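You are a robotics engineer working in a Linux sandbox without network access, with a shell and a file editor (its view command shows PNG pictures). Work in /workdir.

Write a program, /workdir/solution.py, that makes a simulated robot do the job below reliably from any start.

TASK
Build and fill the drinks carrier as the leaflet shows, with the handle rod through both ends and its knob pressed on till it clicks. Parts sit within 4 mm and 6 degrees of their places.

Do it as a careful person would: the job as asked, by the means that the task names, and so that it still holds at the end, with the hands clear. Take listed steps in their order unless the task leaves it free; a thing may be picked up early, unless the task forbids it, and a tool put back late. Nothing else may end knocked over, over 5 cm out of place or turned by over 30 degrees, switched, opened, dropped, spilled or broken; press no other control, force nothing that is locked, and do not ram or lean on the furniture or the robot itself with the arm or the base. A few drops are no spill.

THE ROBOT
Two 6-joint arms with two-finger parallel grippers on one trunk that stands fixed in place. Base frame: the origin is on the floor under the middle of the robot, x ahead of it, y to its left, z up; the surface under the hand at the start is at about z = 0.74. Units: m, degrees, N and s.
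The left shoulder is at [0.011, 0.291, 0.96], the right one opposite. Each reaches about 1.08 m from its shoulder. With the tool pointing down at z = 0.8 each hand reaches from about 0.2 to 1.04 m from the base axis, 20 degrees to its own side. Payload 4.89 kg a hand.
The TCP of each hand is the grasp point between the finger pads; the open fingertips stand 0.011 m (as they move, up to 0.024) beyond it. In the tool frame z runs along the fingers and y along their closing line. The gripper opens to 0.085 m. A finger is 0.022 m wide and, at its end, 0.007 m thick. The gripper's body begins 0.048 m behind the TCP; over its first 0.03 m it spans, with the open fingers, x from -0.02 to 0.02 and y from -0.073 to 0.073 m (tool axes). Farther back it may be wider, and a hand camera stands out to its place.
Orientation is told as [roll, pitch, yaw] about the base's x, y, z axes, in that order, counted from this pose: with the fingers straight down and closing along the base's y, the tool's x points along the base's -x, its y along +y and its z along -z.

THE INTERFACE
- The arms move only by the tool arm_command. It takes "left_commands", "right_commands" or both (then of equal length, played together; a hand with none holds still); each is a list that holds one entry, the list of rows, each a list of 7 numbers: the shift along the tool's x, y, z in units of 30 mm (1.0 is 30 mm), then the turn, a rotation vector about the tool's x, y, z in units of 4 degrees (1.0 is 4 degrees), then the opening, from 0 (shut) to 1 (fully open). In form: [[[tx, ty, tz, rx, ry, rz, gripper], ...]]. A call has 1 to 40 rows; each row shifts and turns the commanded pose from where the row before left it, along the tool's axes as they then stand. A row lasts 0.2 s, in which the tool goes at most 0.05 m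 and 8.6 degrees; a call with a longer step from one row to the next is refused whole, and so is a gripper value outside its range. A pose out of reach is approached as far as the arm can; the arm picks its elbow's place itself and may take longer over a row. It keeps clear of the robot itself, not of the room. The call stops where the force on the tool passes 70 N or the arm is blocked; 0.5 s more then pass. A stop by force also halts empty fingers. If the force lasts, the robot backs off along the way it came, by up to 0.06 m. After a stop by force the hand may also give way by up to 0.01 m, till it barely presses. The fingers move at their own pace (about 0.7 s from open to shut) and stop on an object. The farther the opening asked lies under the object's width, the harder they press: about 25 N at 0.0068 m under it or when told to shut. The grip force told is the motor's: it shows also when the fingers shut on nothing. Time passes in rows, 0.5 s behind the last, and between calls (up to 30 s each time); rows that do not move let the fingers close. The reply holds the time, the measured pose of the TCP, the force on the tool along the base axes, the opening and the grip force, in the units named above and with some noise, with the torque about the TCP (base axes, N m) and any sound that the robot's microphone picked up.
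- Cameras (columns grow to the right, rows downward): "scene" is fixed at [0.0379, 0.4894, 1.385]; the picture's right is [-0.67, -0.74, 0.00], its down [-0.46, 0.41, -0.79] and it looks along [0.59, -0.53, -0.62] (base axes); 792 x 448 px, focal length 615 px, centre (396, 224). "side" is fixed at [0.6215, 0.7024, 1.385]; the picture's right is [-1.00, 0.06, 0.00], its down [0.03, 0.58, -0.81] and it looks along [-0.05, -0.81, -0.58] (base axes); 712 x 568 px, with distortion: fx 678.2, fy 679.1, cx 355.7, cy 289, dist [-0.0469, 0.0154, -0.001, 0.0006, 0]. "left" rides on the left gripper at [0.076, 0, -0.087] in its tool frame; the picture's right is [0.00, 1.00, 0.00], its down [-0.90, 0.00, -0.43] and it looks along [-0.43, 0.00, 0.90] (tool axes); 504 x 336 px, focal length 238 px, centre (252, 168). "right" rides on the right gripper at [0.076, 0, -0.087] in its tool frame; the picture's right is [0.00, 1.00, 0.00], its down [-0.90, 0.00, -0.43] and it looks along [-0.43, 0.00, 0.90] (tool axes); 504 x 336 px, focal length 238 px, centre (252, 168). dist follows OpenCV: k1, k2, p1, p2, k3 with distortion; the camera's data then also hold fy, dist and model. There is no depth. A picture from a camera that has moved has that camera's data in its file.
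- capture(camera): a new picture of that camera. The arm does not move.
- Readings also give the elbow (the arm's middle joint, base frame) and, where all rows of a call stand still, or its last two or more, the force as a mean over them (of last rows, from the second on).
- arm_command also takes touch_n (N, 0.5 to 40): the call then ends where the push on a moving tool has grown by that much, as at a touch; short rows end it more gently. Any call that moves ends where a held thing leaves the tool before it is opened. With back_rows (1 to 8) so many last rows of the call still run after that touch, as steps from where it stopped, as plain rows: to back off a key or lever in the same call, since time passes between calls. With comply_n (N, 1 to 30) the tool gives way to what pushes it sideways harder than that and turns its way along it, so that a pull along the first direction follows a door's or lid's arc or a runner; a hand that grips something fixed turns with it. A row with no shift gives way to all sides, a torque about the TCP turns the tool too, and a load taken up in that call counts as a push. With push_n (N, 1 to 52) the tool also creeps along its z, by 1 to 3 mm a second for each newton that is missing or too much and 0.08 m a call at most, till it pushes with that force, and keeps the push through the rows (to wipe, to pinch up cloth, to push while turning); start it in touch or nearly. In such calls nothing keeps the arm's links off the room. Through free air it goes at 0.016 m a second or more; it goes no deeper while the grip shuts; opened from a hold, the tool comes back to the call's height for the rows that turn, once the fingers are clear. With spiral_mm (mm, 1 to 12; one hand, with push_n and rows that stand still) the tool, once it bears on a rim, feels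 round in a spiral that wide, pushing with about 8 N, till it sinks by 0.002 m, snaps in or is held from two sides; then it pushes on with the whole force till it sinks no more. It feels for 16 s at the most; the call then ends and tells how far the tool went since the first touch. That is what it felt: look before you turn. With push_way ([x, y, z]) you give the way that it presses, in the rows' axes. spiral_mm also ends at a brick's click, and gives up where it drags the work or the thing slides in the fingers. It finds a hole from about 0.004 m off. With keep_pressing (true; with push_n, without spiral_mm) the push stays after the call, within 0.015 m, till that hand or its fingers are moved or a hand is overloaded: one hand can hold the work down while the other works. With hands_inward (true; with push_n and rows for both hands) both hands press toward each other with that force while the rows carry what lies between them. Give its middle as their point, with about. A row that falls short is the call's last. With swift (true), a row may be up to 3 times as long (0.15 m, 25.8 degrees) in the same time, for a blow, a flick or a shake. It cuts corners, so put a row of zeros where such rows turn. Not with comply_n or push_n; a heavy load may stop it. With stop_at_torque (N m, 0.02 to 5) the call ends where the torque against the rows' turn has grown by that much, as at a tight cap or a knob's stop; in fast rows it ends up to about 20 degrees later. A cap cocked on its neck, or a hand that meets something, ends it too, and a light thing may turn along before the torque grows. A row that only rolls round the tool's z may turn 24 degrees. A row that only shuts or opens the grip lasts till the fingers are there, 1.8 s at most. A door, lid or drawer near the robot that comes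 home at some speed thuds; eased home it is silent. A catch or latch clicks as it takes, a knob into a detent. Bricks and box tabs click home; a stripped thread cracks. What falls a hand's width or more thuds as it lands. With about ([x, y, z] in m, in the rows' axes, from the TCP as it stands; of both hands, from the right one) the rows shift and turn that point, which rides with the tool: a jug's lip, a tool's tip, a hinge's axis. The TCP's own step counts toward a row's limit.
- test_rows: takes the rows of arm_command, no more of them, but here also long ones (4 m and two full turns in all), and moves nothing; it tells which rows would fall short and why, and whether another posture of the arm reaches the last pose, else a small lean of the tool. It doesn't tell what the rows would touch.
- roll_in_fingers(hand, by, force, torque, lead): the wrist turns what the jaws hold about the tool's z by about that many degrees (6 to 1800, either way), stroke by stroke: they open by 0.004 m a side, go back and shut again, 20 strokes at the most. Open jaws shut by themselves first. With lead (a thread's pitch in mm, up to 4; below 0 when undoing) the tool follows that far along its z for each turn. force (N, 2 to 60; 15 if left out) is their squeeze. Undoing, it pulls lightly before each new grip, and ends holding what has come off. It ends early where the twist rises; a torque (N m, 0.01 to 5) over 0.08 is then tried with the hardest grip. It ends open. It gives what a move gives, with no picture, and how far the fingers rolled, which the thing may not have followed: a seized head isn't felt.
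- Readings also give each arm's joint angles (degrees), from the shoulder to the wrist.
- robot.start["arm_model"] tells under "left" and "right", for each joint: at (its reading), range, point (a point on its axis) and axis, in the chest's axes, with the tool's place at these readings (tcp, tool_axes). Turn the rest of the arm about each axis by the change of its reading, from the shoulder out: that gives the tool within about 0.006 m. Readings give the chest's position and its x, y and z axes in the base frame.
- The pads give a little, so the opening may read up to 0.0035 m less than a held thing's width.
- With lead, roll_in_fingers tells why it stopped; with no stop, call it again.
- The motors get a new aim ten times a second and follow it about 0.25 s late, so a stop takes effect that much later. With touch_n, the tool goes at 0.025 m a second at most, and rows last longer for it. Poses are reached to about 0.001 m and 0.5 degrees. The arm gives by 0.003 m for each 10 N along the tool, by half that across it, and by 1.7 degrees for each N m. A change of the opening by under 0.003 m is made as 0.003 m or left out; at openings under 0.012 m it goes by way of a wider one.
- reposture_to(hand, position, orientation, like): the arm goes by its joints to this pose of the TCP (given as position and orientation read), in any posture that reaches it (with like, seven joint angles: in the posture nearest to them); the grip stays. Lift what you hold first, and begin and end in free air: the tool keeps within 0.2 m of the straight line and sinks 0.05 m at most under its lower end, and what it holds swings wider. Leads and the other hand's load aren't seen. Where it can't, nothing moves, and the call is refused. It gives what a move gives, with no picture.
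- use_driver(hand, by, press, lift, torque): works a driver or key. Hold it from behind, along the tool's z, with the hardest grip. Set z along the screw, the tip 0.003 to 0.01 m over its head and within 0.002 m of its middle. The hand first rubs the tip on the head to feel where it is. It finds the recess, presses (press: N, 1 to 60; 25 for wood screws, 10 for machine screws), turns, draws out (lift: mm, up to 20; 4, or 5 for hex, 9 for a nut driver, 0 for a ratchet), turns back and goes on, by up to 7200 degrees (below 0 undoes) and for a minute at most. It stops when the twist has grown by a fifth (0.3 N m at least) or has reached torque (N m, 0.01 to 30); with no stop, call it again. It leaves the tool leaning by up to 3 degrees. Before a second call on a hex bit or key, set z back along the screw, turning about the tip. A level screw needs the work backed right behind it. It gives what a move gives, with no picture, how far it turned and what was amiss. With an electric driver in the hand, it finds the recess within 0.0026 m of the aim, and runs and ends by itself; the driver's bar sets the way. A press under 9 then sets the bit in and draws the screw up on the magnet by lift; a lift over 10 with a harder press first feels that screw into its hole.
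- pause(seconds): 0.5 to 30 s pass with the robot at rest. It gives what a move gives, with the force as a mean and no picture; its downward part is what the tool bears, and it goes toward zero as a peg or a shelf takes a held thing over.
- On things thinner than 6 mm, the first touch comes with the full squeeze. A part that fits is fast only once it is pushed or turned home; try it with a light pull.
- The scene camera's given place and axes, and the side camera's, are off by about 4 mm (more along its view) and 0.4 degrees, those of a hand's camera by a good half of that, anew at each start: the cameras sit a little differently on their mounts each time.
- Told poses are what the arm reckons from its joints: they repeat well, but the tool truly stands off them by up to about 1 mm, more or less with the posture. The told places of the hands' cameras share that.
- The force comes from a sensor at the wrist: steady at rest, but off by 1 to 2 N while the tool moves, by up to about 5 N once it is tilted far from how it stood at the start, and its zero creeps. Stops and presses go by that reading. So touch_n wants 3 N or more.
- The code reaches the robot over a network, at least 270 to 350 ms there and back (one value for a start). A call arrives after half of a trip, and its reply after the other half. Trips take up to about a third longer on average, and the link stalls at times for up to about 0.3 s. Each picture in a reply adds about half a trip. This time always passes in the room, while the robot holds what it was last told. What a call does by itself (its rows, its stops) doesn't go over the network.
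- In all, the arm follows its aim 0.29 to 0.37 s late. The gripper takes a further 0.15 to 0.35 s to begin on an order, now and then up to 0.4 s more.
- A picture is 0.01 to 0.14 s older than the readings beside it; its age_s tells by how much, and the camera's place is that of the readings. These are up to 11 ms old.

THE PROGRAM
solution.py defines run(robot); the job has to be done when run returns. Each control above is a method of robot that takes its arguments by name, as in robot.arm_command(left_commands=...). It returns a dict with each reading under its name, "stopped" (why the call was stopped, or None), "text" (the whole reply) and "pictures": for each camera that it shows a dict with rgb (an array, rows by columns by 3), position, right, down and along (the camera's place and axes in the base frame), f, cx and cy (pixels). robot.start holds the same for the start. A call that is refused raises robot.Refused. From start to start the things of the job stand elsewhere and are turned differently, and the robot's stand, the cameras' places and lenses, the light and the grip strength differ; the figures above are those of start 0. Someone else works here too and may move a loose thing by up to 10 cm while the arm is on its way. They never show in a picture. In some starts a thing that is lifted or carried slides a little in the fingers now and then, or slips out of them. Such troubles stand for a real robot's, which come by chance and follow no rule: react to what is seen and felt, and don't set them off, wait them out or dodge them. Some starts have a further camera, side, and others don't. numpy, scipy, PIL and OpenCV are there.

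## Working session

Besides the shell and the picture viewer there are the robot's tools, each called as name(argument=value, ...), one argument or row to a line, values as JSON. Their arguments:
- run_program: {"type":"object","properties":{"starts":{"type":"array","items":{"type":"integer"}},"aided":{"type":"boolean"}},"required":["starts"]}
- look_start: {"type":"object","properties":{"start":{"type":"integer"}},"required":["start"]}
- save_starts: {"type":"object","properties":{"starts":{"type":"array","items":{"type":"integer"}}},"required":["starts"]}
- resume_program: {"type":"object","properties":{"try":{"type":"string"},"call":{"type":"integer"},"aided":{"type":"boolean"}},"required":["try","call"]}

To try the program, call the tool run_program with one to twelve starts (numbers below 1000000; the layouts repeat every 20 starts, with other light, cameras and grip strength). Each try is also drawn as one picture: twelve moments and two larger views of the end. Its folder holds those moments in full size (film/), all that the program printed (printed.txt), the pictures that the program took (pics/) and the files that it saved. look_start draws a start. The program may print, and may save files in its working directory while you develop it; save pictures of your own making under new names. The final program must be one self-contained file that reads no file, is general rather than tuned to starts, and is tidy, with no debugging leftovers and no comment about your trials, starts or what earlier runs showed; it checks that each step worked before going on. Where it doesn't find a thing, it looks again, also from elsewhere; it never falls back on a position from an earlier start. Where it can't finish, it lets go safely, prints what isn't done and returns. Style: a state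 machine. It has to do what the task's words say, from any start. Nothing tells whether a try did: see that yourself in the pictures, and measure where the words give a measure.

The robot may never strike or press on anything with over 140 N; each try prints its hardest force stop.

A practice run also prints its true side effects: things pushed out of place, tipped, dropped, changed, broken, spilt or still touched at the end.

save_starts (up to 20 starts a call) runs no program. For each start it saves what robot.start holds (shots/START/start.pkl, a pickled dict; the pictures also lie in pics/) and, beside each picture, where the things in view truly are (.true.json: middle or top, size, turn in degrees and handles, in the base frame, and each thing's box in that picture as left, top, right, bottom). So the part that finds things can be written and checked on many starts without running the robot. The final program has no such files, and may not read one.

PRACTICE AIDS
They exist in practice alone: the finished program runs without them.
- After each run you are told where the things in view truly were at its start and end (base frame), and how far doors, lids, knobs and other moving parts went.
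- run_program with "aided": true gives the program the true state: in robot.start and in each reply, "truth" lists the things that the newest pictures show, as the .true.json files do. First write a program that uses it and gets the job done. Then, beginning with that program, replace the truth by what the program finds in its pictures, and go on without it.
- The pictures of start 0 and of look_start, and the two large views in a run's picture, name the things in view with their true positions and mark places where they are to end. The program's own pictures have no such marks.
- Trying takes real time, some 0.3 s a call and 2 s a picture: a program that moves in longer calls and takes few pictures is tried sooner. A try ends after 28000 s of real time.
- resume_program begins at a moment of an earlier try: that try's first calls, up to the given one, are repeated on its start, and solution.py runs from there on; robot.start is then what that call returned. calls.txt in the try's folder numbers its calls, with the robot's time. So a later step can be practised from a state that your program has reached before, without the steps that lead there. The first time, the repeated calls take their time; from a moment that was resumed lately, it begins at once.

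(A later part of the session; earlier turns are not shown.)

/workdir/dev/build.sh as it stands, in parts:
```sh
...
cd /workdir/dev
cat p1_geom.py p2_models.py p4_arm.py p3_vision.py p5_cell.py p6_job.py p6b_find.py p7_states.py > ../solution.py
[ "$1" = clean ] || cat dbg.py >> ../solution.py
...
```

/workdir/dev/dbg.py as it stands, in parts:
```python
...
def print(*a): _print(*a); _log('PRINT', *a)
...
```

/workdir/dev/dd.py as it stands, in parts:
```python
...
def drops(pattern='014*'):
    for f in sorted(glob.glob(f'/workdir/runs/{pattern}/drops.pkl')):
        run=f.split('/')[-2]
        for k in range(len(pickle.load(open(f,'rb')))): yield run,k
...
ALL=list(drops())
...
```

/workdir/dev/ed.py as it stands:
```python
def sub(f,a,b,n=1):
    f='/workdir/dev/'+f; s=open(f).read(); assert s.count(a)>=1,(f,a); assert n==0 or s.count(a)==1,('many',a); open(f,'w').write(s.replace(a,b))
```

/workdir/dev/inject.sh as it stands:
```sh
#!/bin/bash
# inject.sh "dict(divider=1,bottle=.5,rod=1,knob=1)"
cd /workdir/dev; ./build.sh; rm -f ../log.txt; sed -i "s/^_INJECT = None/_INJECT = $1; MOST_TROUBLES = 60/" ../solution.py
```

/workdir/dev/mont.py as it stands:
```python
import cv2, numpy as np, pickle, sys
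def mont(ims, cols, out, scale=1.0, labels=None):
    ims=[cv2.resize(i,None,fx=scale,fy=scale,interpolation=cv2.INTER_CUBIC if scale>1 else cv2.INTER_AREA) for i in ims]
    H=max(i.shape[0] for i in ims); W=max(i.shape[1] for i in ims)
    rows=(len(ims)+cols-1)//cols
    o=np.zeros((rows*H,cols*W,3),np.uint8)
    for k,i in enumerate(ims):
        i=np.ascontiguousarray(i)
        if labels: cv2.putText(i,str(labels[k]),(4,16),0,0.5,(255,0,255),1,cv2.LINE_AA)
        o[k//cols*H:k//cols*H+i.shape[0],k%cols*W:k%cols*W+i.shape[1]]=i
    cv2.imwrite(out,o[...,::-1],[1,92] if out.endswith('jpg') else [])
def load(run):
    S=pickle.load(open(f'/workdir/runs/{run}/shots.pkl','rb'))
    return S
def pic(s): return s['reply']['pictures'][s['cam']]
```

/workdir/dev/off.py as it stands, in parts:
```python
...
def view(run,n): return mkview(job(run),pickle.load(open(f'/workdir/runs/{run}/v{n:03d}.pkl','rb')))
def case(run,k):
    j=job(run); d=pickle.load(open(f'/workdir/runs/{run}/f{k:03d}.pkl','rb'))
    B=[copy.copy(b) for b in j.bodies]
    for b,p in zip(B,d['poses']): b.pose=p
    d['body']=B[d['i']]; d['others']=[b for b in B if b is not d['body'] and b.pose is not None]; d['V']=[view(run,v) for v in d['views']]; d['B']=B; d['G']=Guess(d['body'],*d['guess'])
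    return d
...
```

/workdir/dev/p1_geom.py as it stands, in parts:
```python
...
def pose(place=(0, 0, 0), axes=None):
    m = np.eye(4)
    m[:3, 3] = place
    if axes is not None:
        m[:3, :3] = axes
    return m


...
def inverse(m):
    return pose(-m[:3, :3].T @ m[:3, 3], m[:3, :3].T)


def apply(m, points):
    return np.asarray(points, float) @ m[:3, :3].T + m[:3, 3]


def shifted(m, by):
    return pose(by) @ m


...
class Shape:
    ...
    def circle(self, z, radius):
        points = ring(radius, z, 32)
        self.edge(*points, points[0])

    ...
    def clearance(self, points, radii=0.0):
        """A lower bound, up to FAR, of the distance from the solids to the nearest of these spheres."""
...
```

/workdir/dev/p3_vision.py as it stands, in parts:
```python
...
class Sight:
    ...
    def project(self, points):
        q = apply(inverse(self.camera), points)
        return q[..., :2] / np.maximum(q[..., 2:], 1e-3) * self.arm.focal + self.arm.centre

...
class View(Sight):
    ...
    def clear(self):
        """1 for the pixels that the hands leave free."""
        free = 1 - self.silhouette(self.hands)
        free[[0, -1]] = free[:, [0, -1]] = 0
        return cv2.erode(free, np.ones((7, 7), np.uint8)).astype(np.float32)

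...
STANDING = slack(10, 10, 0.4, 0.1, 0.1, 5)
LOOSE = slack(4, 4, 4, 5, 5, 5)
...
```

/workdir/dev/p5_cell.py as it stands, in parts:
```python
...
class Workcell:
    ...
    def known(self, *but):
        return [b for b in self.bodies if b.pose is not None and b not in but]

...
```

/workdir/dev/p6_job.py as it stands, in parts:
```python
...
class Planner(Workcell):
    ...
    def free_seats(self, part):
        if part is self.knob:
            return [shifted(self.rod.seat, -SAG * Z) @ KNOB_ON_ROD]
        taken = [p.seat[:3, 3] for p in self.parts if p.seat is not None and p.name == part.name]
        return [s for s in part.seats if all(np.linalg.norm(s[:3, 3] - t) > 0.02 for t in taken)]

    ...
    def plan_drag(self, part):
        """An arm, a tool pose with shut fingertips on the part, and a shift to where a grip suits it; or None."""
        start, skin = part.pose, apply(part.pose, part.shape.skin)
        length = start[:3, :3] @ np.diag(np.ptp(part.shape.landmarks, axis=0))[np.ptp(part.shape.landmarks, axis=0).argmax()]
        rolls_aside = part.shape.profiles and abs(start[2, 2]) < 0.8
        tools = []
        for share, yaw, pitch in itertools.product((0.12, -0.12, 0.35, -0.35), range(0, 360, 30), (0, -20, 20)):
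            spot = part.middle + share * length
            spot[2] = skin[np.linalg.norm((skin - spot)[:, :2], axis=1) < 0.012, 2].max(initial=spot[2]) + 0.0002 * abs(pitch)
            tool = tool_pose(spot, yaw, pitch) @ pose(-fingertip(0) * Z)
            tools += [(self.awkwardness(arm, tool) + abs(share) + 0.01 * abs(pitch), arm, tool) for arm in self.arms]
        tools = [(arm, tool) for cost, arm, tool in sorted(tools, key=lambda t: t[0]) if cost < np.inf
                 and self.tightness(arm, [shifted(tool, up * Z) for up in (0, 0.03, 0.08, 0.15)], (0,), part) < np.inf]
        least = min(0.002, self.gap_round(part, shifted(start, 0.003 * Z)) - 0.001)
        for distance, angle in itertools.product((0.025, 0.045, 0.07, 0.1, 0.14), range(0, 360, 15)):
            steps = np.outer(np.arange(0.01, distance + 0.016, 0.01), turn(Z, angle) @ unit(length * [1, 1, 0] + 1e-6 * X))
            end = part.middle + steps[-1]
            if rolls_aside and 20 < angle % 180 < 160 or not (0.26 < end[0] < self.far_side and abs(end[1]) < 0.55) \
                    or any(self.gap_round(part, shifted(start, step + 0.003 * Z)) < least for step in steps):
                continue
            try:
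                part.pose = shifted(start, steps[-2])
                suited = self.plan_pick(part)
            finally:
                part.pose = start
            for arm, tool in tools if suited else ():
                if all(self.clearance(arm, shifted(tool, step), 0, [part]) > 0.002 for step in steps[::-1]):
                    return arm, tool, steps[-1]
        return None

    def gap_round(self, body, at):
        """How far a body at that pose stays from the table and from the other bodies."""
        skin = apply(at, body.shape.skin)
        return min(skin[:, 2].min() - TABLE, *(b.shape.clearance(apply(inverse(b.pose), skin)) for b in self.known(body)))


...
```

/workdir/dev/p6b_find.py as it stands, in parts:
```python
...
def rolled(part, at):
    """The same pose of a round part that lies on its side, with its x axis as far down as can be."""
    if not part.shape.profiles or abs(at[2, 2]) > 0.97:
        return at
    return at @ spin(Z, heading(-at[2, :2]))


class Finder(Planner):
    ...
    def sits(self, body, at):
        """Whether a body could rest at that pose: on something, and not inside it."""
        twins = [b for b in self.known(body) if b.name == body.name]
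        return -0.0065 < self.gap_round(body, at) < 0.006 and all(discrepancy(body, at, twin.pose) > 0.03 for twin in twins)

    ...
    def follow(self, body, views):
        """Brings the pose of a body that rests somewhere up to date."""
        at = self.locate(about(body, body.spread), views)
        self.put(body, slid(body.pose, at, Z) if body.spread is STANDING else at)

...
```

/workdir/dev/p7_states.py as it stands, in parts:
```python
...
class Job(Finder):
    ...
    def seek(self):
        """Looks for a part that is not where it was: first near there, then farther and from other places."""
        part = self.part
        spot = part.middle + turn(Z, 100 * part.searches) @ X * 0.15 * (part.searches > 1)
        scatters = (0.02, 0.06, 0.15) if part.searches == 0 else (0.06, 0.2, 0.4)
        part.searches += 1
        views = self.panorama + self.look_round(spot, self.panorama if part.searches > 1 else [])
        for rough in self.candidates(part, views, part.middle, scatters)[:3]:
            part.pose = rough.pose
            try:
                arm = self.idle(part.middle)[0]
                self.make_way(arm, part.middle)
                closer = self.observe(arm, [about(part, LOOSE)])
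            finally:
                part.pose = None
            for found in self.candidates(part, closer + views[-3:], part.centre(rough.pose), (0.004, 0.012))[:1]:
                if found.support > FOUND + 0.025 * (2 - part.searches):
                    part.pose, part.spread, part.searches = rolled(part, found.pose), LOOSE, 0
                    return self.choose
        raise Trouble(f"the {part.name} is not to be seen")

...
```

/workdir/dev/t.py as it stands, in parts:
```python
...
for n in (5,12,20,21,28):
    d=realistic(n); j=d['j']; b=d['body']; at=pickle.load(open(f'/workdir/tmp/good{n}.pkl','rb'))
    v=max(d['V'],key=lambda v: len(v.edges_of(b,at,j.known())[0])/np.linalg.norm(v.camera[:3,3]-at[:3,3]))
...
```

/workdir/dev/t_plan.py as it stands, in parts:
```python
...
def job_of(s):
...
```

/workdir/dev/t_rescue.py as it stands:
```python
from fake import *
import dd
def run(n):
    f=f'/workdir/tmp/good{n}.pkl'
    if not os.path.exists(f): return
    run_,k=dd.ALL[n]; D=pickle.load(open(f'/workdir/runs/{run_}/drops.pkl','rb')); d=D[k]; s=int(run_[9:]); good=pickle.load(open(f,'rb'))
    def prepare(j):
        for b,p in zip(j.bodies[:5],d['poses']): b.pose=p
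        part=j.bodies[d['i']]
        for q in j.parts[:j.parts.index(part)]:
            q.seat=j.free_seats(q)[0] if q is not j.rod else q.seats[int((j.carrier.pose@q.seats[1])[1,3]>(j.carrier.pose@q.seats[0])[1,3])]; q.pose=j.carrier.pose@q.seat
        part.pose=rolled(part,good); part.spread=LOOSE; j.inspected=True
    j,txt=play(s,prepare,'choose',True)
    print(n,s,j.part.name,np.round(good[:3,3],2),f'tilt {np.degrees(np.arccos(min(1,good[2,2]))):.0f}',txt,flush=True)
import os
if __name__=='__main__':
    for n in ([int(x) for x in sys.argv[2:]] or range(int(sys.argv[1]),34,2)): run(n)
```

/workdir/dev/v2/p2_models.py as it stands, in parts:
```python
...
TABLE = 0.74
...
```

View /workdir/tmp/a.jpg

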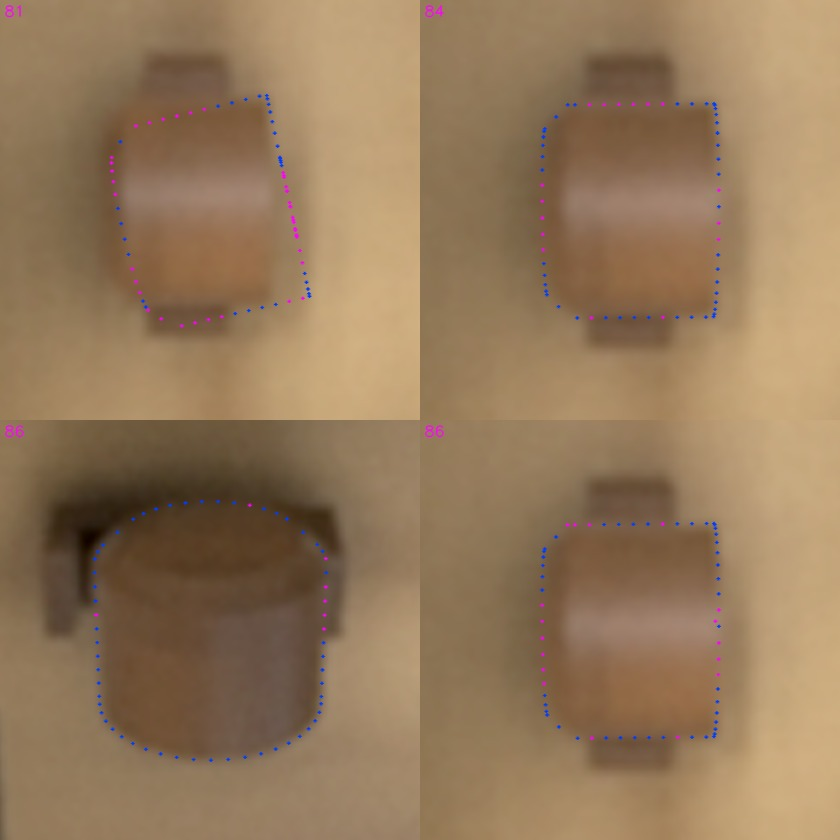

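```bash
cd /workdir/dev; cat > t_drag.py <<'EOF'
from fake import *
import dd,os
n=int(sys.argv[1])
run_,k=dd.ALL[n]; D=pickle.load(open(f'/workdir/runs/{run_}/drops.pkl','rb')); d=D[k]; s=int(run_[9:]); good=pickle.load(open(f'/workdir/tmp/good{n}.pkl','rb'))
j=job_of(s); j.far_side=j.leaflet.pose[0,3]+.2
for b,p in zip(j.bodies[:5],d['poses']): b.pose=p
part=j.bodies[d['i']]
for q in j.parts[:j.parts.index(part)]:
    q.seat=j.free_seats(q)[0]; q.pose=j.carrier.pose@q.seat
part.pose=good
print(good, j.gap_round(part,shifted(good,.003*Z)))
skin=apply(shifted(good,.003*Z),part.shape.skin)
print([(b.name,round(1000*b.shape.clearance(apply(inverse(b.pose),skin)),1)) for b in j.known(part)])
im=np.full((700,900,3),255,np.uint8)
P=lambda p:np.round(np.c_[450-p[:,1]*700,780-p[:,0]*700]).astype(np.int32)
for b in j.known():
    for h in b.shape.hulls: cv2.polylines(im,[cv2.convexHull(P(apply(b.pose,h.points)))],True,(0,0,255) if b is part else (0,0,0))
cv2.imwrite(f'/workdir/tmp/map{n}.png',im)
EOF
python t_drag.py 12; python t_drag.py 28; python -c "
import cv2,numpy as np
cv2.imwrite('/workdir/tmp/a.jpg',np.hstack([cv2.imread(f'/workdir/tmp/map{n}.png')[:620,100:800] for n in (12,28)]))"
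```

```text
[[-0.03 -0.    1.    0.63]
 [-1.   -0.01 -0.03  0.2 ]
 [ 0.01 -1.   -0.    0.74]
 [ 0.    0.    0.    1.  ]] 0.00032120592702888917
[('trunk', 60.0), ('carrier', 60.0), ('leaflet', np.float64(14.6)), ('handle board', np.float64(11.8)), ('knob board', 60.0), ('short divider', 60.0), ('zobo bottle', 60.0), ('zobo bottle', 60.0), ('kunu bottle', 60.0), ('kunu bottle', 60.0), ('handle rod', 60.0), ('end knob', 60.0)]
[[ 1.   -0.    0.02  0.55]
 [ 0.02 -0.01 -1.    0.12]
 [ 0.    1.   -0.01  0.74]
 [ 0.    0.    0.    1.  ]] -0.0019508168909721652
[('trunk', 60.0), ('carrier', np.float64(7.3)), ('leaflet', 60.0), ('handle board', np.float64(-2.0)), ('knob board', 60.0), ('short divider', np.float64(16.6)), ('zobo bottle', 60.0), ('zobo bottle', 60.0), ('kunu bottle', 60.0), ('kunu bottle', 60.0), ('handle rod', 60.0), ('end knob', 60.0)]
```

View /workdir/tmp/a.jpg

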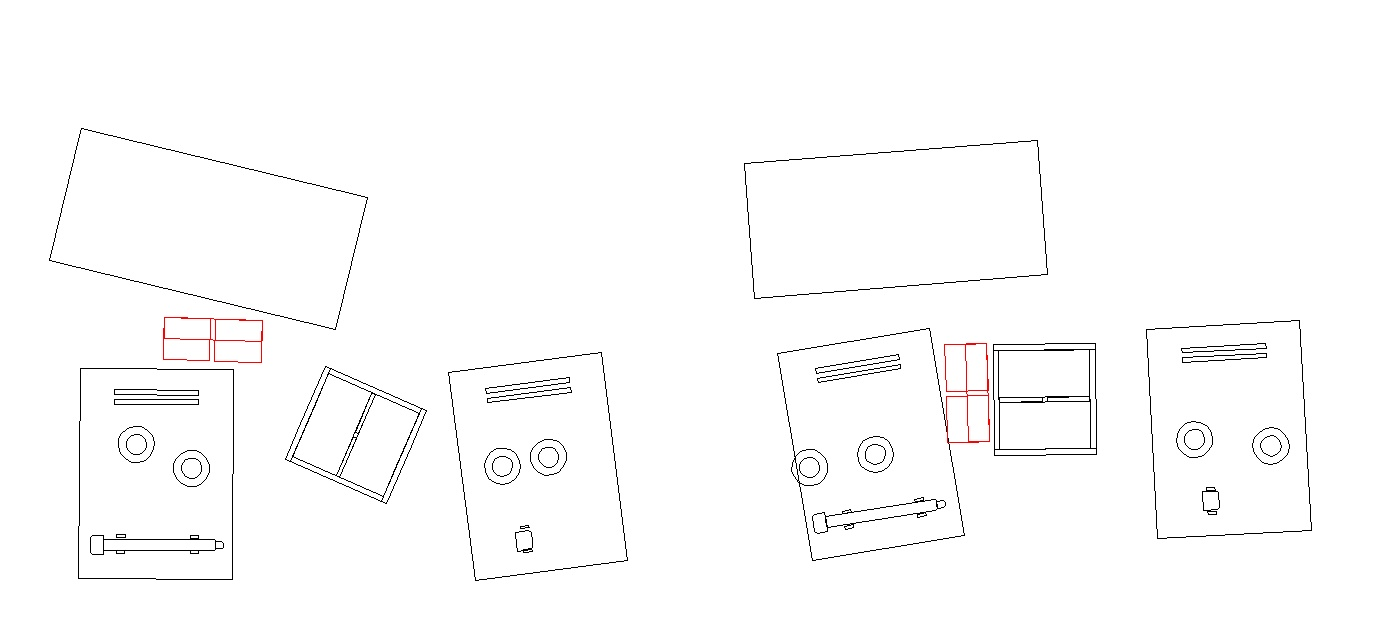

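```bash
cd /workdir/dev; python - <<'EOF'
from ed import sub
sub('p6_job.py','''    def gap_round(self, body, at):
        """How far a body at that pose stays from the table and from the other bodies."""
        skin = apply(at, body.shape.skin)
        return min(skin[:, 2].min() - TABLE, *(b.shape.clearance(apply(inverse(b.pose), skin)) for b in self.known(body)))
''','''    def gaps(self, body, at):
        """How far a body at that pose stays from the table and from each of the other bodies."""
        skin = apply(at, body.shape.skin)
        return np.array([skin[:, 2].min() - TABLE, *(b.shape.clearance(apply(inverse(b.pose), skin)) for b in self.known(body))])

    def rested(self, body, at):
        """A pose as seen, raised out of what the body lies on."""
        raised = [shifted(at, up * Z) for up in np.arange(0, 0.0045, 0.0005)]
        return max(raised, key=lambda up: np.minimum(0, self.gaps(body, up)).sum() - 0.4 * up[2, 3])
''')
sub('p6_job.py','least = min(0.002, self.gap_round(part, shifted(start, 0.003 * Z)) - 0.001)','least = np.minimum(0.002, self.gaps(part, shifted(start, 0.003 * Z)) - 0.001)')
sub('p6_job.py','any(self.gap_round(part, shifted(start, step + 0.003 * Z)) < least for step in steps)','any((self.gaps(part, shifted(start, step + 0.003 * Z)) < least).any() for step in steps)')
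sub('p6b_find.py','self.gap_round(body, at) < 0.006','self.gaps(body, at).min() < 0.006')
sub('p6b_find.py','if body.spread is STANDING else at)','if body.spread is STANDING else self.rested(body, at))')
sub('p7_states.py','rolled(part, found.pose), LOOSE, 0','rolled(part, self.rested(part, found.pose)), LOOSE, 0')
sub('t_rescue.py','rolled(part,good)','rolled(part,j.rested(part,good))')
EOF
grep -n gap_round *.py; cat base.py par.sh; ./par.sh t_rescue.py
```

```text
t_drag.py:11:print(good, j.gap_round(part,shifted(good,.003*Z)))
import sys,time,json; sys.path.insert(0,'/workdir/dev')
for _f in ('p1_geom','p2_models','p4_arm','p3_vision','p5_cell','p6_job','p6b_find','p7_states'): exec(compile(open(f'/workdir/dev/{_f}.py').read(),_f,'exec'))
from mont import *
np.set_printoptions(precision=3,suppress=True,linewidth=200)
def setup(s):
    S=load(f'00{5 if s<10 else 6}_start{s}'); st=pickle.load(open(f'/workdir/shots/{s}/start.pkl','rb'))
    arms={h:Arm(h,st) for h in('left','right')}; V=[]
    for x in S:
        for h in arms: arms[h].reading=x['tools'][h]
        V.append(View(pic(x),arms[x['cam']],list(arms.values())))
    T={}
    for x in S:
        for t in x['reply']['truth']: T.setdefault(t['name'],{})[tuple(t['centre'])]=t
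    return arms,V,{k:list(v.values()) for k,v in T.items()}
def draw(v,items,others=(),scale=1.0,gamma=.75):
    im=cv2.resize((255*(v.rgb/255.)**gamma).astype(np.uint8),None,fx=scale,fy=scale,interpolation=cv2.INTER_CUBIC)
    for body,at in items:
        P,uv,n=v.edges_of(body,at,others)
        if not len(P): continue
        off,w=v.match(uv,n,1.5)
        for p,ww,o in zip(uv,w,off): cv2.circle(im,tuple(np.round(((p+.5)*scale-.5)*16).astype(int).tolist()),12,(0,0,255) if ww>.2 and abs(o)<1 else (255,0,255),-1,cv2.LINE_AA,4)
    return im
#!/bin/bash
export OMP_NUM_THREADS=1 OPENBLAS_NUM_THREADS=1
(python $1 0 > ../tmp/f1.txt 2>&1 &  python $1 1 > ../tmp/f2.txt 2>&1; wait); cat ../tmp/f1.txt ../tmp/f2.txt | sort -s -n -k1,1 | cut -c1-${2:-220}
0 1 zobo bottle [0.52 0.17 0.74] tilt 1  zobo:l rows 236 calls 21 cpu 8
1 1 zobo bottle [0.52 0.17 0.74] tilt 1  zobo:l rows 235 calls 21 cpu 8
2 1 kunu bottle [ 0.53 -0.14  0.78] tilt 91  kunu:r>l rows 267 calls 30 cpu 8
3 1 kunu bottle [ 0.46 -0.24  0.75] tilt 0  kunu:r rows 216 calls 21 cpu 8
4 1 handle rod [0.43 0.41 0.76] tilt 92  hand:l rows 250 calls 25 cpu 13
5 1 end knob [ 0.51 -0.08  0.76] tilt 2  DRAG ('right', array([-0.06, -0.  ,  0.  ])) end :r>l rows 358 calls 38 cpu 21
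6 13 zobo bottle [0.5  0.27 0.75] tilt 0  zobo:l rows 279 calls 21 cpu 7
7 13 zobo bottle [0.52 0.39 0.75] tilt 0  zobo:l rows 250 calls 21 cpu 7
8 13 kunu bottle [ 0.5  -0.23  0.78] tilt 91  kunu:r>l rows 329 calls 32 cpu 11
9 13 handle rod [0.43 0.33 0.76] tilt 98  hand:l rows 305 calls 26 cpu 9
10 13 end knob [ 0.46 -0.16  0.77] tilt 89  end :r rows 208 calls 24 cpu 20
11 16 short divider [ 0.55 -0.25  0.78] tilt 1  shor:r rows 230 calls 19 cpu 6
12 16 long divider [0.63 0.2  0.74] tilt 90  long:l>r rows 399 calls 33 cpu 7
14 16 zobo bottle [0.48 0.31 0.75] tilt 1  zobo:l rows 184 calls 20 cpu 6
15 16 kunu bottle [ 0.28 -0.02  0.77] tilt 89  kunu:l>r rows 324 calls 31 cpu 10
16 16 kunu bottle [ 0.46 -0.21  0.78] tilt 91  kunu:r>l rows 401 calls 34 cpu 8
17 16 handle rod [0.61 0.24 0.76] tilt 92  hand:l rows 233 calls 24 cpu 17
18 16 end knob [ 0.34 -0.27  0.77] tilt 1  end :r>l rows 302 calls 35 cpu 12
19 7 short divider [ 0.61 -0.03  0.74] tilt 89  shor:r>l rows 295 calls 28 cpu 6
20 7 long divider [0.56 0.3  0.78] tilt 42  DRAG ('left', array([-0.  ,  0.04,  0.  ])) long:l rows 285 calls 24 cpu 10
21 7 zobo bottle [0.43 0.05 0.77] tilt 71  DRAG None rows 24 calls 2 cpu 5
22 7 zobo bottle [0.43 0.05 0.77] tilt 71  DRAG None rows 28 calls 2 cpu 4
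23 7 kunu bottle [ 0.45 -0.2   0.75] tilt 0  kunu:r rows 208 calls 21 cpu 7
24 7 kunu bottle [ 0.45 -0.2   0.75] tilt 0  kunu:r rows 205 calls 21 cpu 6
25 7 handle rod [0.37 0.36 0.77] tilt 90  hand:l rows 239 calls 23 cpu 20
27 8 short divider [ 0.58 -0.17  0.78] tilt 0  shor:r rows 343 calls 22 cpu 8
28 8 long divider [0.55 0.12 0.74] tilt 90  DRAG ('left', array([0.06, 0.  , 0.  ])) long:l>r rows 327 calls 34 cpu 12
29 8 zobo bottle [0.46 0.24 0.78] tilt 91  zobo:l>r rows 321 calls 33 cpu 8
30 8 zobo bottle [0.46 0.24 0.78] tilt 91  zobo:l>r rows 285 calls 31 cpu 7
31 8 kunu bottle [ 0.51 -0.33  0.78] tilt 91  kunu:r>l rows 280 calls 31 cpu 7
32 8 kunu bottle [ 0.49 -0.2   0.75] tilt 0  kunu:r rows 217 calls 22 cpu 7
33 8 end knob [ 0.53 -0.19  0.76] tilt 93  end :r rows 227 calls 24 cpu 31
```

```bash
cd /workdir/dev; sed -i 's/j.gap_round(part,shifted(good,.003\*Z))/j.gaps(part,good)/' t_drag.py; python t_drag.py 21;  python -c "
import cv2,numpy as np
cv2.imwrite('/workdir/tmp/a.jpg',cv2.resize(cv2.imread(f'/workdir/tmp/map21.png')[300:620,200:700],None,fx=1.6,fy=1.6))"
```

```text
[[ 0.45  0.77  0.45  0.43]
 [-0.11  0.55 -0.83  0.05]
 [-0.89  0.32  0.33  0.77]
 [ 0.    0.    0.    1.  ]] [ 0.01  0.06 -0.    0.06  0.06  0.06  0.   -0.    0.06  0.06  0.06  0.06  0.06]
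[('trunk', 60.0), ('carrier', np.float64(0.4)), ('leaflet', 60.0), ('handle board', 60.0), ('knob board', 60.0), ('short divider', np.float64(4.2)), ('long divider', np.float64(-2.5)), ('zobo bottle', 60.0), ('kunu bottle', 60.0), ('kunu bottle', 60.0), ('handle rod', 60.0), ('end knob', 60.0)]
```

View /workdir/tmp/a.jpg

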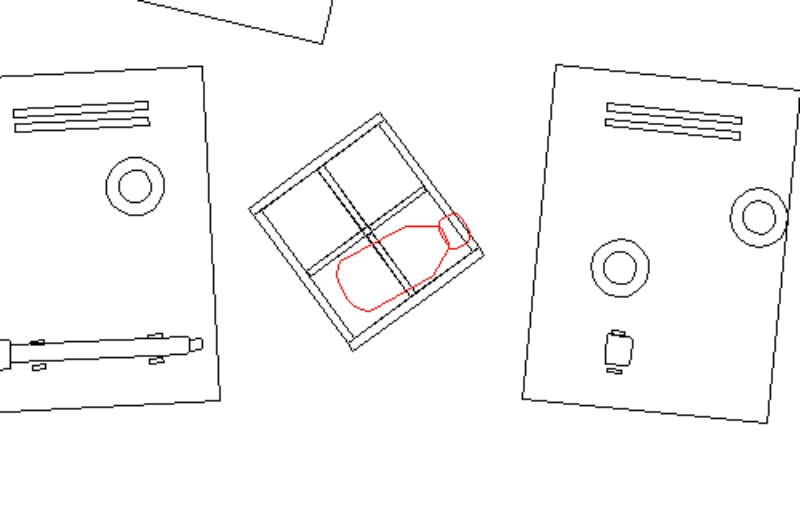

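```bash
cd /workdir/dev; python - <<'EOF'
from ed import sub
sub('p6_job.py','least = np.minimum(0.002, self.gaps(part, shifted(start, 0.003 * Z)) - 0.001)','least = min(0.002, self.gaps(part, shifted(start, 0.002 * Z)).min() - 0.001)')
sub('p6_job.py','any((self.gaps(part, shifted(start, step + 0.003 * Z)) < least).any() for step in steps)','any(self.gaps(part, shifted(start, step + 0.003 * Z)).min() < least for step in steps)')
EOF
python t_rescue.py 0 5 20 21 28; ./inject.sh "dict(divider=.6,bottle=.4,rod=.6,knob=.8)"; grep -n "^_INJECT" ../solution.py
```

```text
5 1 end knob [ 0.51 -0.08  0.76] tilt 2  DRAG ('right', array([-0.06, -0.  ,  0.  ])) end :r>l rows 358 calls 38 cpu 20
20 7 long divider [0.56 0.3  0.78] tilt 42  DRAG ('left', array([-0.  ,  0.04,  0.  ])) long:l rows 285 calls 24 cpu 11
21 7 zobo bottle [0.43 0.05 0.77] tilt 71  DRAG ('right', array([ 0.02, -0.04,  0.  ])) zobo:r rows 256 calls 23 cpu 11
28 8 long divider [0.55 0.12 0.74] tilt 90  DRAG ('left', array([0.06, 0.  , 0.  ])) long:l>r rows 327 calls 34 cpu 12
1961:_INJECT = dict(divider=.6,bottle=.4,rod=.6,knob=.8); MOST_TROUBLES = 60
```

run_program(
  starts=[101,104,107,110],
  aided=true,
)

```text
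start 101: the program ran to its end; ended at 2066 s after 820 calls; force stops 0; side effects: none; picture: runs/017_start101/film.png
truly, at the start (base frame, m): drinks carrier middle [0.546, 0.021, 0.824], turned 98.0 degrees; short divider middle [0.592, -0.205, 0.779], turned -87.0 degrees; long divider middle [0.595, 0.31, 0.779], turned -90.0 degrees; zobo bottle middle [0.441, 0.345, 0.81], turned 84.0 degrees; zobo bottle middle [0.533, 0.261, 0.81], turned 115.0 degrees; kunu bottle middle [0.489, -0.162, 0.81], turned -87.0 degrees; kunu bottle middle [0.455, -0.239, 0.81], turned -179.0 degrees; handle rod middle [0.384, 0.311, 0.771], turned 0.0 degrees; end knob middle [0.378, -0.186, 0.771], turned 3.0 degrees; carrier leaflet middle [0.777, 0.296, 0.873], turned -97.0 degrees; knob board middle [0.482, -0.211, 0.753], turned -87.0 degrees; handle board middle [0.485, 0.31, 0.754], turned -90.0 degrees
truly, at the end (base frame, m): drinks carrier middle [0.546, 0.02, 0.824], turned 98.0 degrees; short divider middle [0.546, 0.021, 0.778], turned -172.0 degrees; long divider middle [0.546, 0.021, 0.778], turned -82.0 degrees; zobo bottle middle [0.508, 0.052, 0.809], turned 1.0 degrees; zobo bottle middle [0.585, -0.012, 0.809], turned 1.0 degrees; kunu bottle middle [0.517, -0.019, 0.809], turned 11.0 degrees; kunu bottle middle [0.574, 0.061, 0.809], turned -172.0 degrees; handle rod middle [0.546, 0.024, 0.889], turned -172.0 degrees; end knob middle [0.558, -0.069, 0.889], turned -172.0 degrees; handle board middle [0.485, 0.31, 0.754], turned -90.0 degrees
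carry: the short divider slipped out of the fingers
carry: the long divider slipped out of the fingers
carry: the zobo bottle slipped out of the fingers
carry: the kunu bottle slipped out of the fingers
carry: the handle rod slipped out of the fingers
grasp: the end knob slipped out of the fingers
The carrier is built and filled.

start 104: the program ran to its end; ended at 1492 s after 599 calls; force stops 0; side effects: none; picture: runs/017_start104/film.png
truly, at the start (base frame, m): drinks carrier middle [0.569, 0.092, 0.824], turned 22.0 degrees; short divider middle [0.635, -0.133, 0.779], turned -87.0 degrees; long divider middle [0.649, 0.361, 0.779], turned -91.0 degrees; zobo bottle middle [0.568, 0.432, 0.81], turned 50.0 degrees; zobo bottle middle [0.548, 0.315, 0.81], turned -91.0 degrees; kunu bottle middle [0.487, -0.108, 0.81], turned -110.0 degrees; kunu bottle middle [0.571, -0.206, 0.81], turned -67.0 degrees; handle rod middle [0.438, 0.367, 0.771], turned -1.0 degrees; end knob middle [0.422, -0.114, 0.771], turned 3.0 degrees; knob board middle [0.525, -0.139, 0.753], turned -87.0 degrees; handle board middle [0.539, 0.364, 0.754], turned -91.0 degrees; carrier leaflet middle [0.85, 0.287, 0.873], turned -92.0 degrees
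truly, at the end (base frame, m): drinks carrier middle [0.568, 0.092, 0.824], turned 22.0 degrees; short divider middle [0.568, 0.092, 0.778], turned -68.0 degrees; long divider middle [0.568, 0.092, 0.778], turned 22.0 degrees; zobo bottle middle [0.589, 0.138, 0.809], turned 38.0 degrees; zobo bottle middle [0.545, 0.047, 0.809], turned -103.0 degrees; kunu bottle middle [0.522, 0.109, 0.809], turned -86.0 degrees; kunu bottle middle [0.616, 0.074, 0.809], turned -47.0 degrees; handle rod middle [0.566, 0.091, 0.889], turned 112.0 degrees; end knob middle [0.653, 0.127, 0.889], turned 112.0 degrees; handle board middle [0.539, 0.364, 0.754], turned -91.0 degrees
grasp: the short divider slipped out of the fingers
carry: the long divider slipped out of the fingers
grasp: the zobo bottle slipped out of the fingers
grasp: the handle rod slipped out of the fingers
The carrier is built and filled.

start 107: the program ran to its end; ended at 926 s after 359 calls; force stops 0; side effects: none; picture: runs/017_start107/film.png
truly, at the start (base frame, m): drinks carrier middle [0.48, 0.031, 0.824], turned -144.0 degrees; short divider middle [0.579, -0.246, 0.779], turned -96.0 degrees; long divider middle [0.583, 0.283, 0.779], turned -87.0 degrees; zobo bottle middle [0.513, 0.35, 0.81], turned -9.0 degrees; zobo bottle middle [0.52, 0.237, 0.81], turned 114.0 degrees; kunu bottle middle [0.447, -0.196, 0.81], turned -153.0 degrees; kunu bottle middle [0.493, -0.32, 0.81], turned -120.0 degrees; handle rod middle [0.372, 0.272, 0.771], turned 3.0 degrees; end knob middle [0.371, -0.195, 0.771], turned -5.0 degrees; carrier leaflet middle [0.789, 0.252, 0.873], turned -103.0 degrees; handle board middle [0.474, 0.277, 0.754], turned -87.0 degrees; knob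 board middle [0.47, -0.235, 0.753], turned -96.0 degrees
truly, at the end (base frame, m): drinks carrier middle [0.481, 0.031, 0.824], turned -144.0 degrees; short divider middle [0.481, 0.031, 0.778], turned 127.0 degrees; long divider middle [0.481, 0.031, 0.778], turned 36.0 degrees; zobo bottle middle [0.47, -0.018, 0.809], turned 0.0 degrees; zobo bottle middle [0.49, 0.081, 0.809], turned 119.0 degrees; kunu bottle middle [0.446, -0.188, 0.81], turned -133.0 degrees; kunu bottle middle [0.783, 0.005, 0.766], turned -156.0 degrees; handle rod middle [0.372, 0.272, 0.771], turned 3.0 degrees; end knob middle [0.371, -0.195, 0.771], turned -5.0 degrees; handle board middle [0.474, 0.277, 0.754], turned -87.0 degrees
grasp: the short divider slipped out of the fingers
carry: the kunu bottle slipped out of the fingers
seek: the kunu bottle is not to be seen
seek: the kunu bottle is not to be seen
seek: the kunu bottle is not to be seen
seek: the kunu bottle is not to be seen
seek: the kunu bottle is not to be seen
Not done: the kunu bottle is not built in; the kunu bottle is not built in; the handle rod is not built in; the end knob is not built in.

start 110: the program ran to its end; ended at 1519 s after 608 calls; force stops 0; side effects: none; picture: runs/017_start110/film.png
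truly, at the start (base frame, m): drinks carrier middle [0.555, 0.014, 0.824], turned -51.0 degrees; short divider middle [0.682, -0.241, 0.779], turned -91.0 degrees; long divider middle [0.653, 0.266, 0.779], turned -87.0 degrees; zobo bottle middle [0.538, 0.329, 0.81], turned -165.0 degrees; zobo bottle middle [0.507, 0.23, 0.81], turned 121.0 degrees; kunu bottle middle [0.57, -0.212, 0.81], turned -105.0 degrees; kunu bottle middle [0.538, -0.332, 0.81], turned -153.0 degrees; handle rod middle [0.443, 0.254, 0.771], turned 3.0 degrees; end knob middle [0.47, -0.208, 0.771], turned 0.0 degrees; knob board middle [0.572, -0.24, 0.753], turned -91.0 degrees; handle board middle [0.544, 0.259, 0.754], turned -87.0 degrees; carrier leaflet middle [0.866, 0.167, 0.873], turned -81.0 degrees
truly, at the end (base frame, m): drinks carrier middle [0.555, 0.013, 0.824], turned -52.0 degrees; short divider middle [0.555, 0.013, 0.778], turned 38.0 degrees; long divider middle [0.555, 0.012, 0.778], turned -52.0 degrees; zobo bottle middle [0.605, 0.005, 0.809], turned 138.0 degrees; zobo bottle middle [0.506, 0.019, 0.809], turned 68.0 degrees; kunu bottle middle [0.552, -0.039, 0.809], turned -120.0 degrees; kunu bottle middle [0.558, 0.063, 0.809], turned -174.0 degrees; handle rod middle [0.554, 0.014, 0.889], turned 38.0 degrees; end knob middle [0.612, -0.059, 0.889], turned 38.0 degrees
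carry: the short divider slipped out of the fingers
grasp: the long divider slipped out of the fingers
carry: the kunu bottle slipped out of the fingers
grasp: the kunu bottle slipped out of the fingers
carry: the handle rod slipped out of the fingers
The carrier is built and filled.
```

```bash
cd /workdir/runs; grep -n -A70 "PRINT carry: the kunu" 017_start107/log.txt | cut -c1-170 | head -90
```

```text
172:[254 610s] PRINT carry: the kunu bottle slipped out of the fingers
173-[254 610s] RECOVER kunu bottle  cpu 116
174-[254 610s] SURVEY kunu bottle  cpu 116
175-[263 624s] SEEK kunu bottle  cpu 120
176-[272 649s]   no candidates [55, 56, 57, 58, 59, 60, 61]
177-[272 649s] PRINT seek: the kunu bottle is not to be seen
178-[272 649s] RECOVER kunu bottle  cpu 136
179-[272 649s] SURVEY kunu bottle  cpu 136
180-[280 679s] SEEK kunu bottle  cpu 139
181-[289 700s]   cand#44 kunu bottle v[62, 63, 64, 65, 66, 67, 68] 0.51/404 moved [0. 0. 0.] [0. 0. 0.] err [-17.2 -17.   28.1] tilt 52.0/90
182-[296 734s]   no candidates [69, 70, 66, 67, 68]
183-[296 734s] PRINT seek: the kunu bottle is not to be seen
184-[296 734s] RECOVER kunu bottle  cpu 168
185-[297 747s] SURVEY kunu bottle  cpu 168
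186-[305 761s] SEEK kunu bottle  cpu 171
187-[315 789s]   no candidates [71, 72, 73, 74, 75, 76, 77]
188-[315 789s] PRINT seek: the kunu bottle is not to be seen
189-[315 789s] RECOVER kunu bottle  cpu 187
190-[315 789s] SURVEY kunu bottle  cpu 187
191-[323 816s] SEEK kunu bottle  cpu 190
192-[332 839s]   no candidates [78, 79, 80, 81, 82, 83, 84]
193-[332 839s] PRINT seek: the kunu bottle is not to be seen
194-[332 839s] RECOVER kunu bottle  cpu 204
195-[332 839s] SURVEY kunu bottle  cpu 204
196-[340 865s] SEEK kunu bottle  cpu 207
197-[349 890s]   no candidates [85, 86, 87, 88, 89, 90, 91]
198-[349 890s] PRINT seek: the kunu bottle is not to be seen
199-[349 890s] RECOVER kunu bottle  cpu 221
200-[349 890s] SURVEY kunu bottle  cpu 221
201-[357 917s] GIVE_UP kunu bottle  cpu 224
202-[357 917s] FINISH kunu bottle  cpu 224
203-[359 926s] PRINT Not done: the kunu bottle is not built in; the kunu bottle is not built in; the handle rod is not built in; the end knob is not built in.
```

View /workdir/runs/017_start107/film.png

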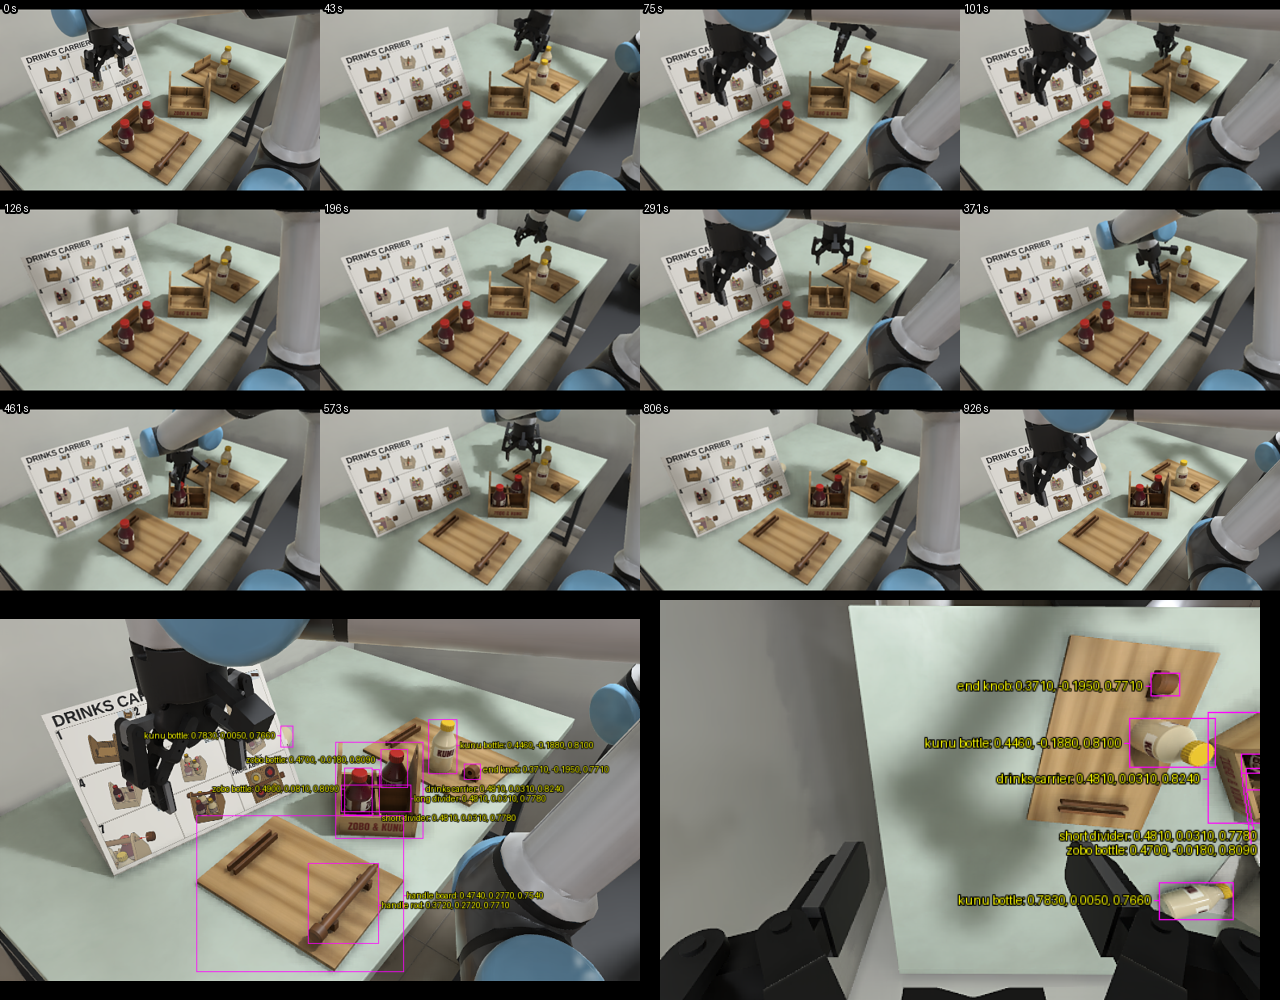

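```bash
cd /workdir/dev; python - <<'EOF'
from off import *
run='017_start107'; ims=[];L=[]
for n in range(55,92):
    v=view(run,n); p=v.project(np.array([.783,.005,.766]))
    if (p>10).all() and (p<v.arm.size-10).all() and v.clear[int(p[1]),int(p[0])]:
        s=2.2; M=np.array([[s,0,160-s*p[0]],[0,s,160-s*p[1]]]); ims.append(cv2.warpAffine(v.rgb,M,(320,320),flags=cv2.INTER_CUBIC)); L.append(str(n))
print(L); mont(ims[:12],4,'/workdir/tmp/a.jpg',1.0,L)
EOF
```

```text
['55', '56', '57', '58', '62', '63', '64', '65', '68', '69', '70', '71', '72', '73', '74', '78', '79', '80', '81', '85', '86', '87', '88', '89', '90', '91']
```

View /workdir/tmp/a.jpg

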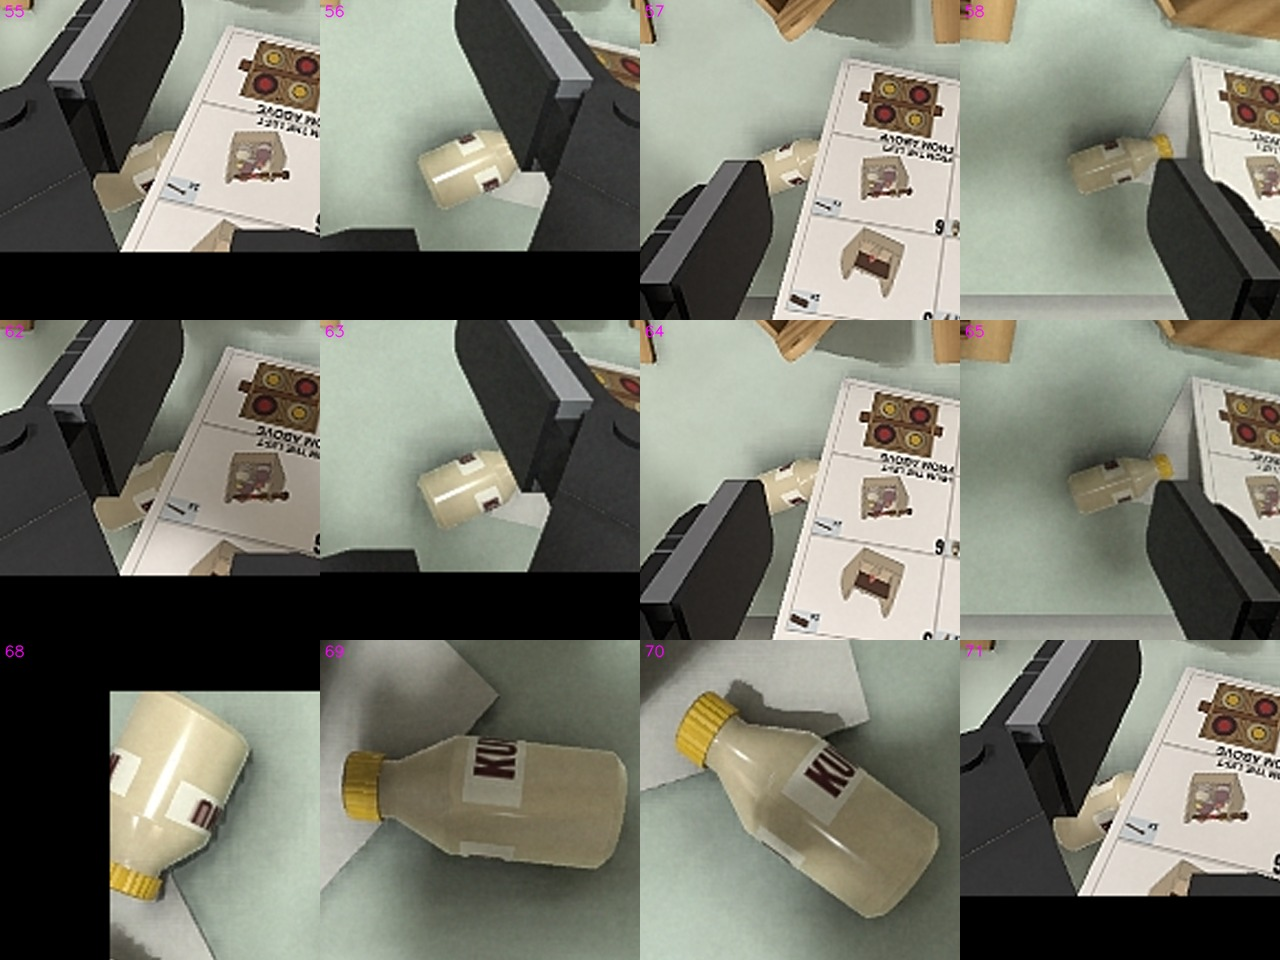

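```bash
cd /workdir/dev; python - <<'EOF'
from off import *
run='017_start107'; d=case(run,44); leaf=d['B'][2]; print(leaf.name, leaf.pose)
ims=[];L=[]
for n in (69,70,89,90,91,58):
    v=view(run,n); im=v.rgb.copy()
    for a,b in [((0,-.21,0),(.193,-.21,0)),((0,-.21,0),(.153,-.21,.265)),((.193,-.21,0),(.153,-.21,.265))]:
        for t in np.linspace(0,1,30):
            p=v.project(apply(leaf.pose,np.array(a)*t+np.array(b)*(1-t))); cv2.circle(im,tuple(np.clip(p,-999,999).astype(int).tolist()),1,(255,0,0),-1)
    ims.append(im); L.append(str(n))
mont(ims,3,'/workdir/tmp/a.jpg',.9,L)
EOF
```

```text
leaflet [[ 0.98  0.22  0.    0.69]
 [-0.22  0.98  0.    0.27]
 [ 0.    0.    1.    0.74]
 [ 0.    0.    0.    1.  ]]
```

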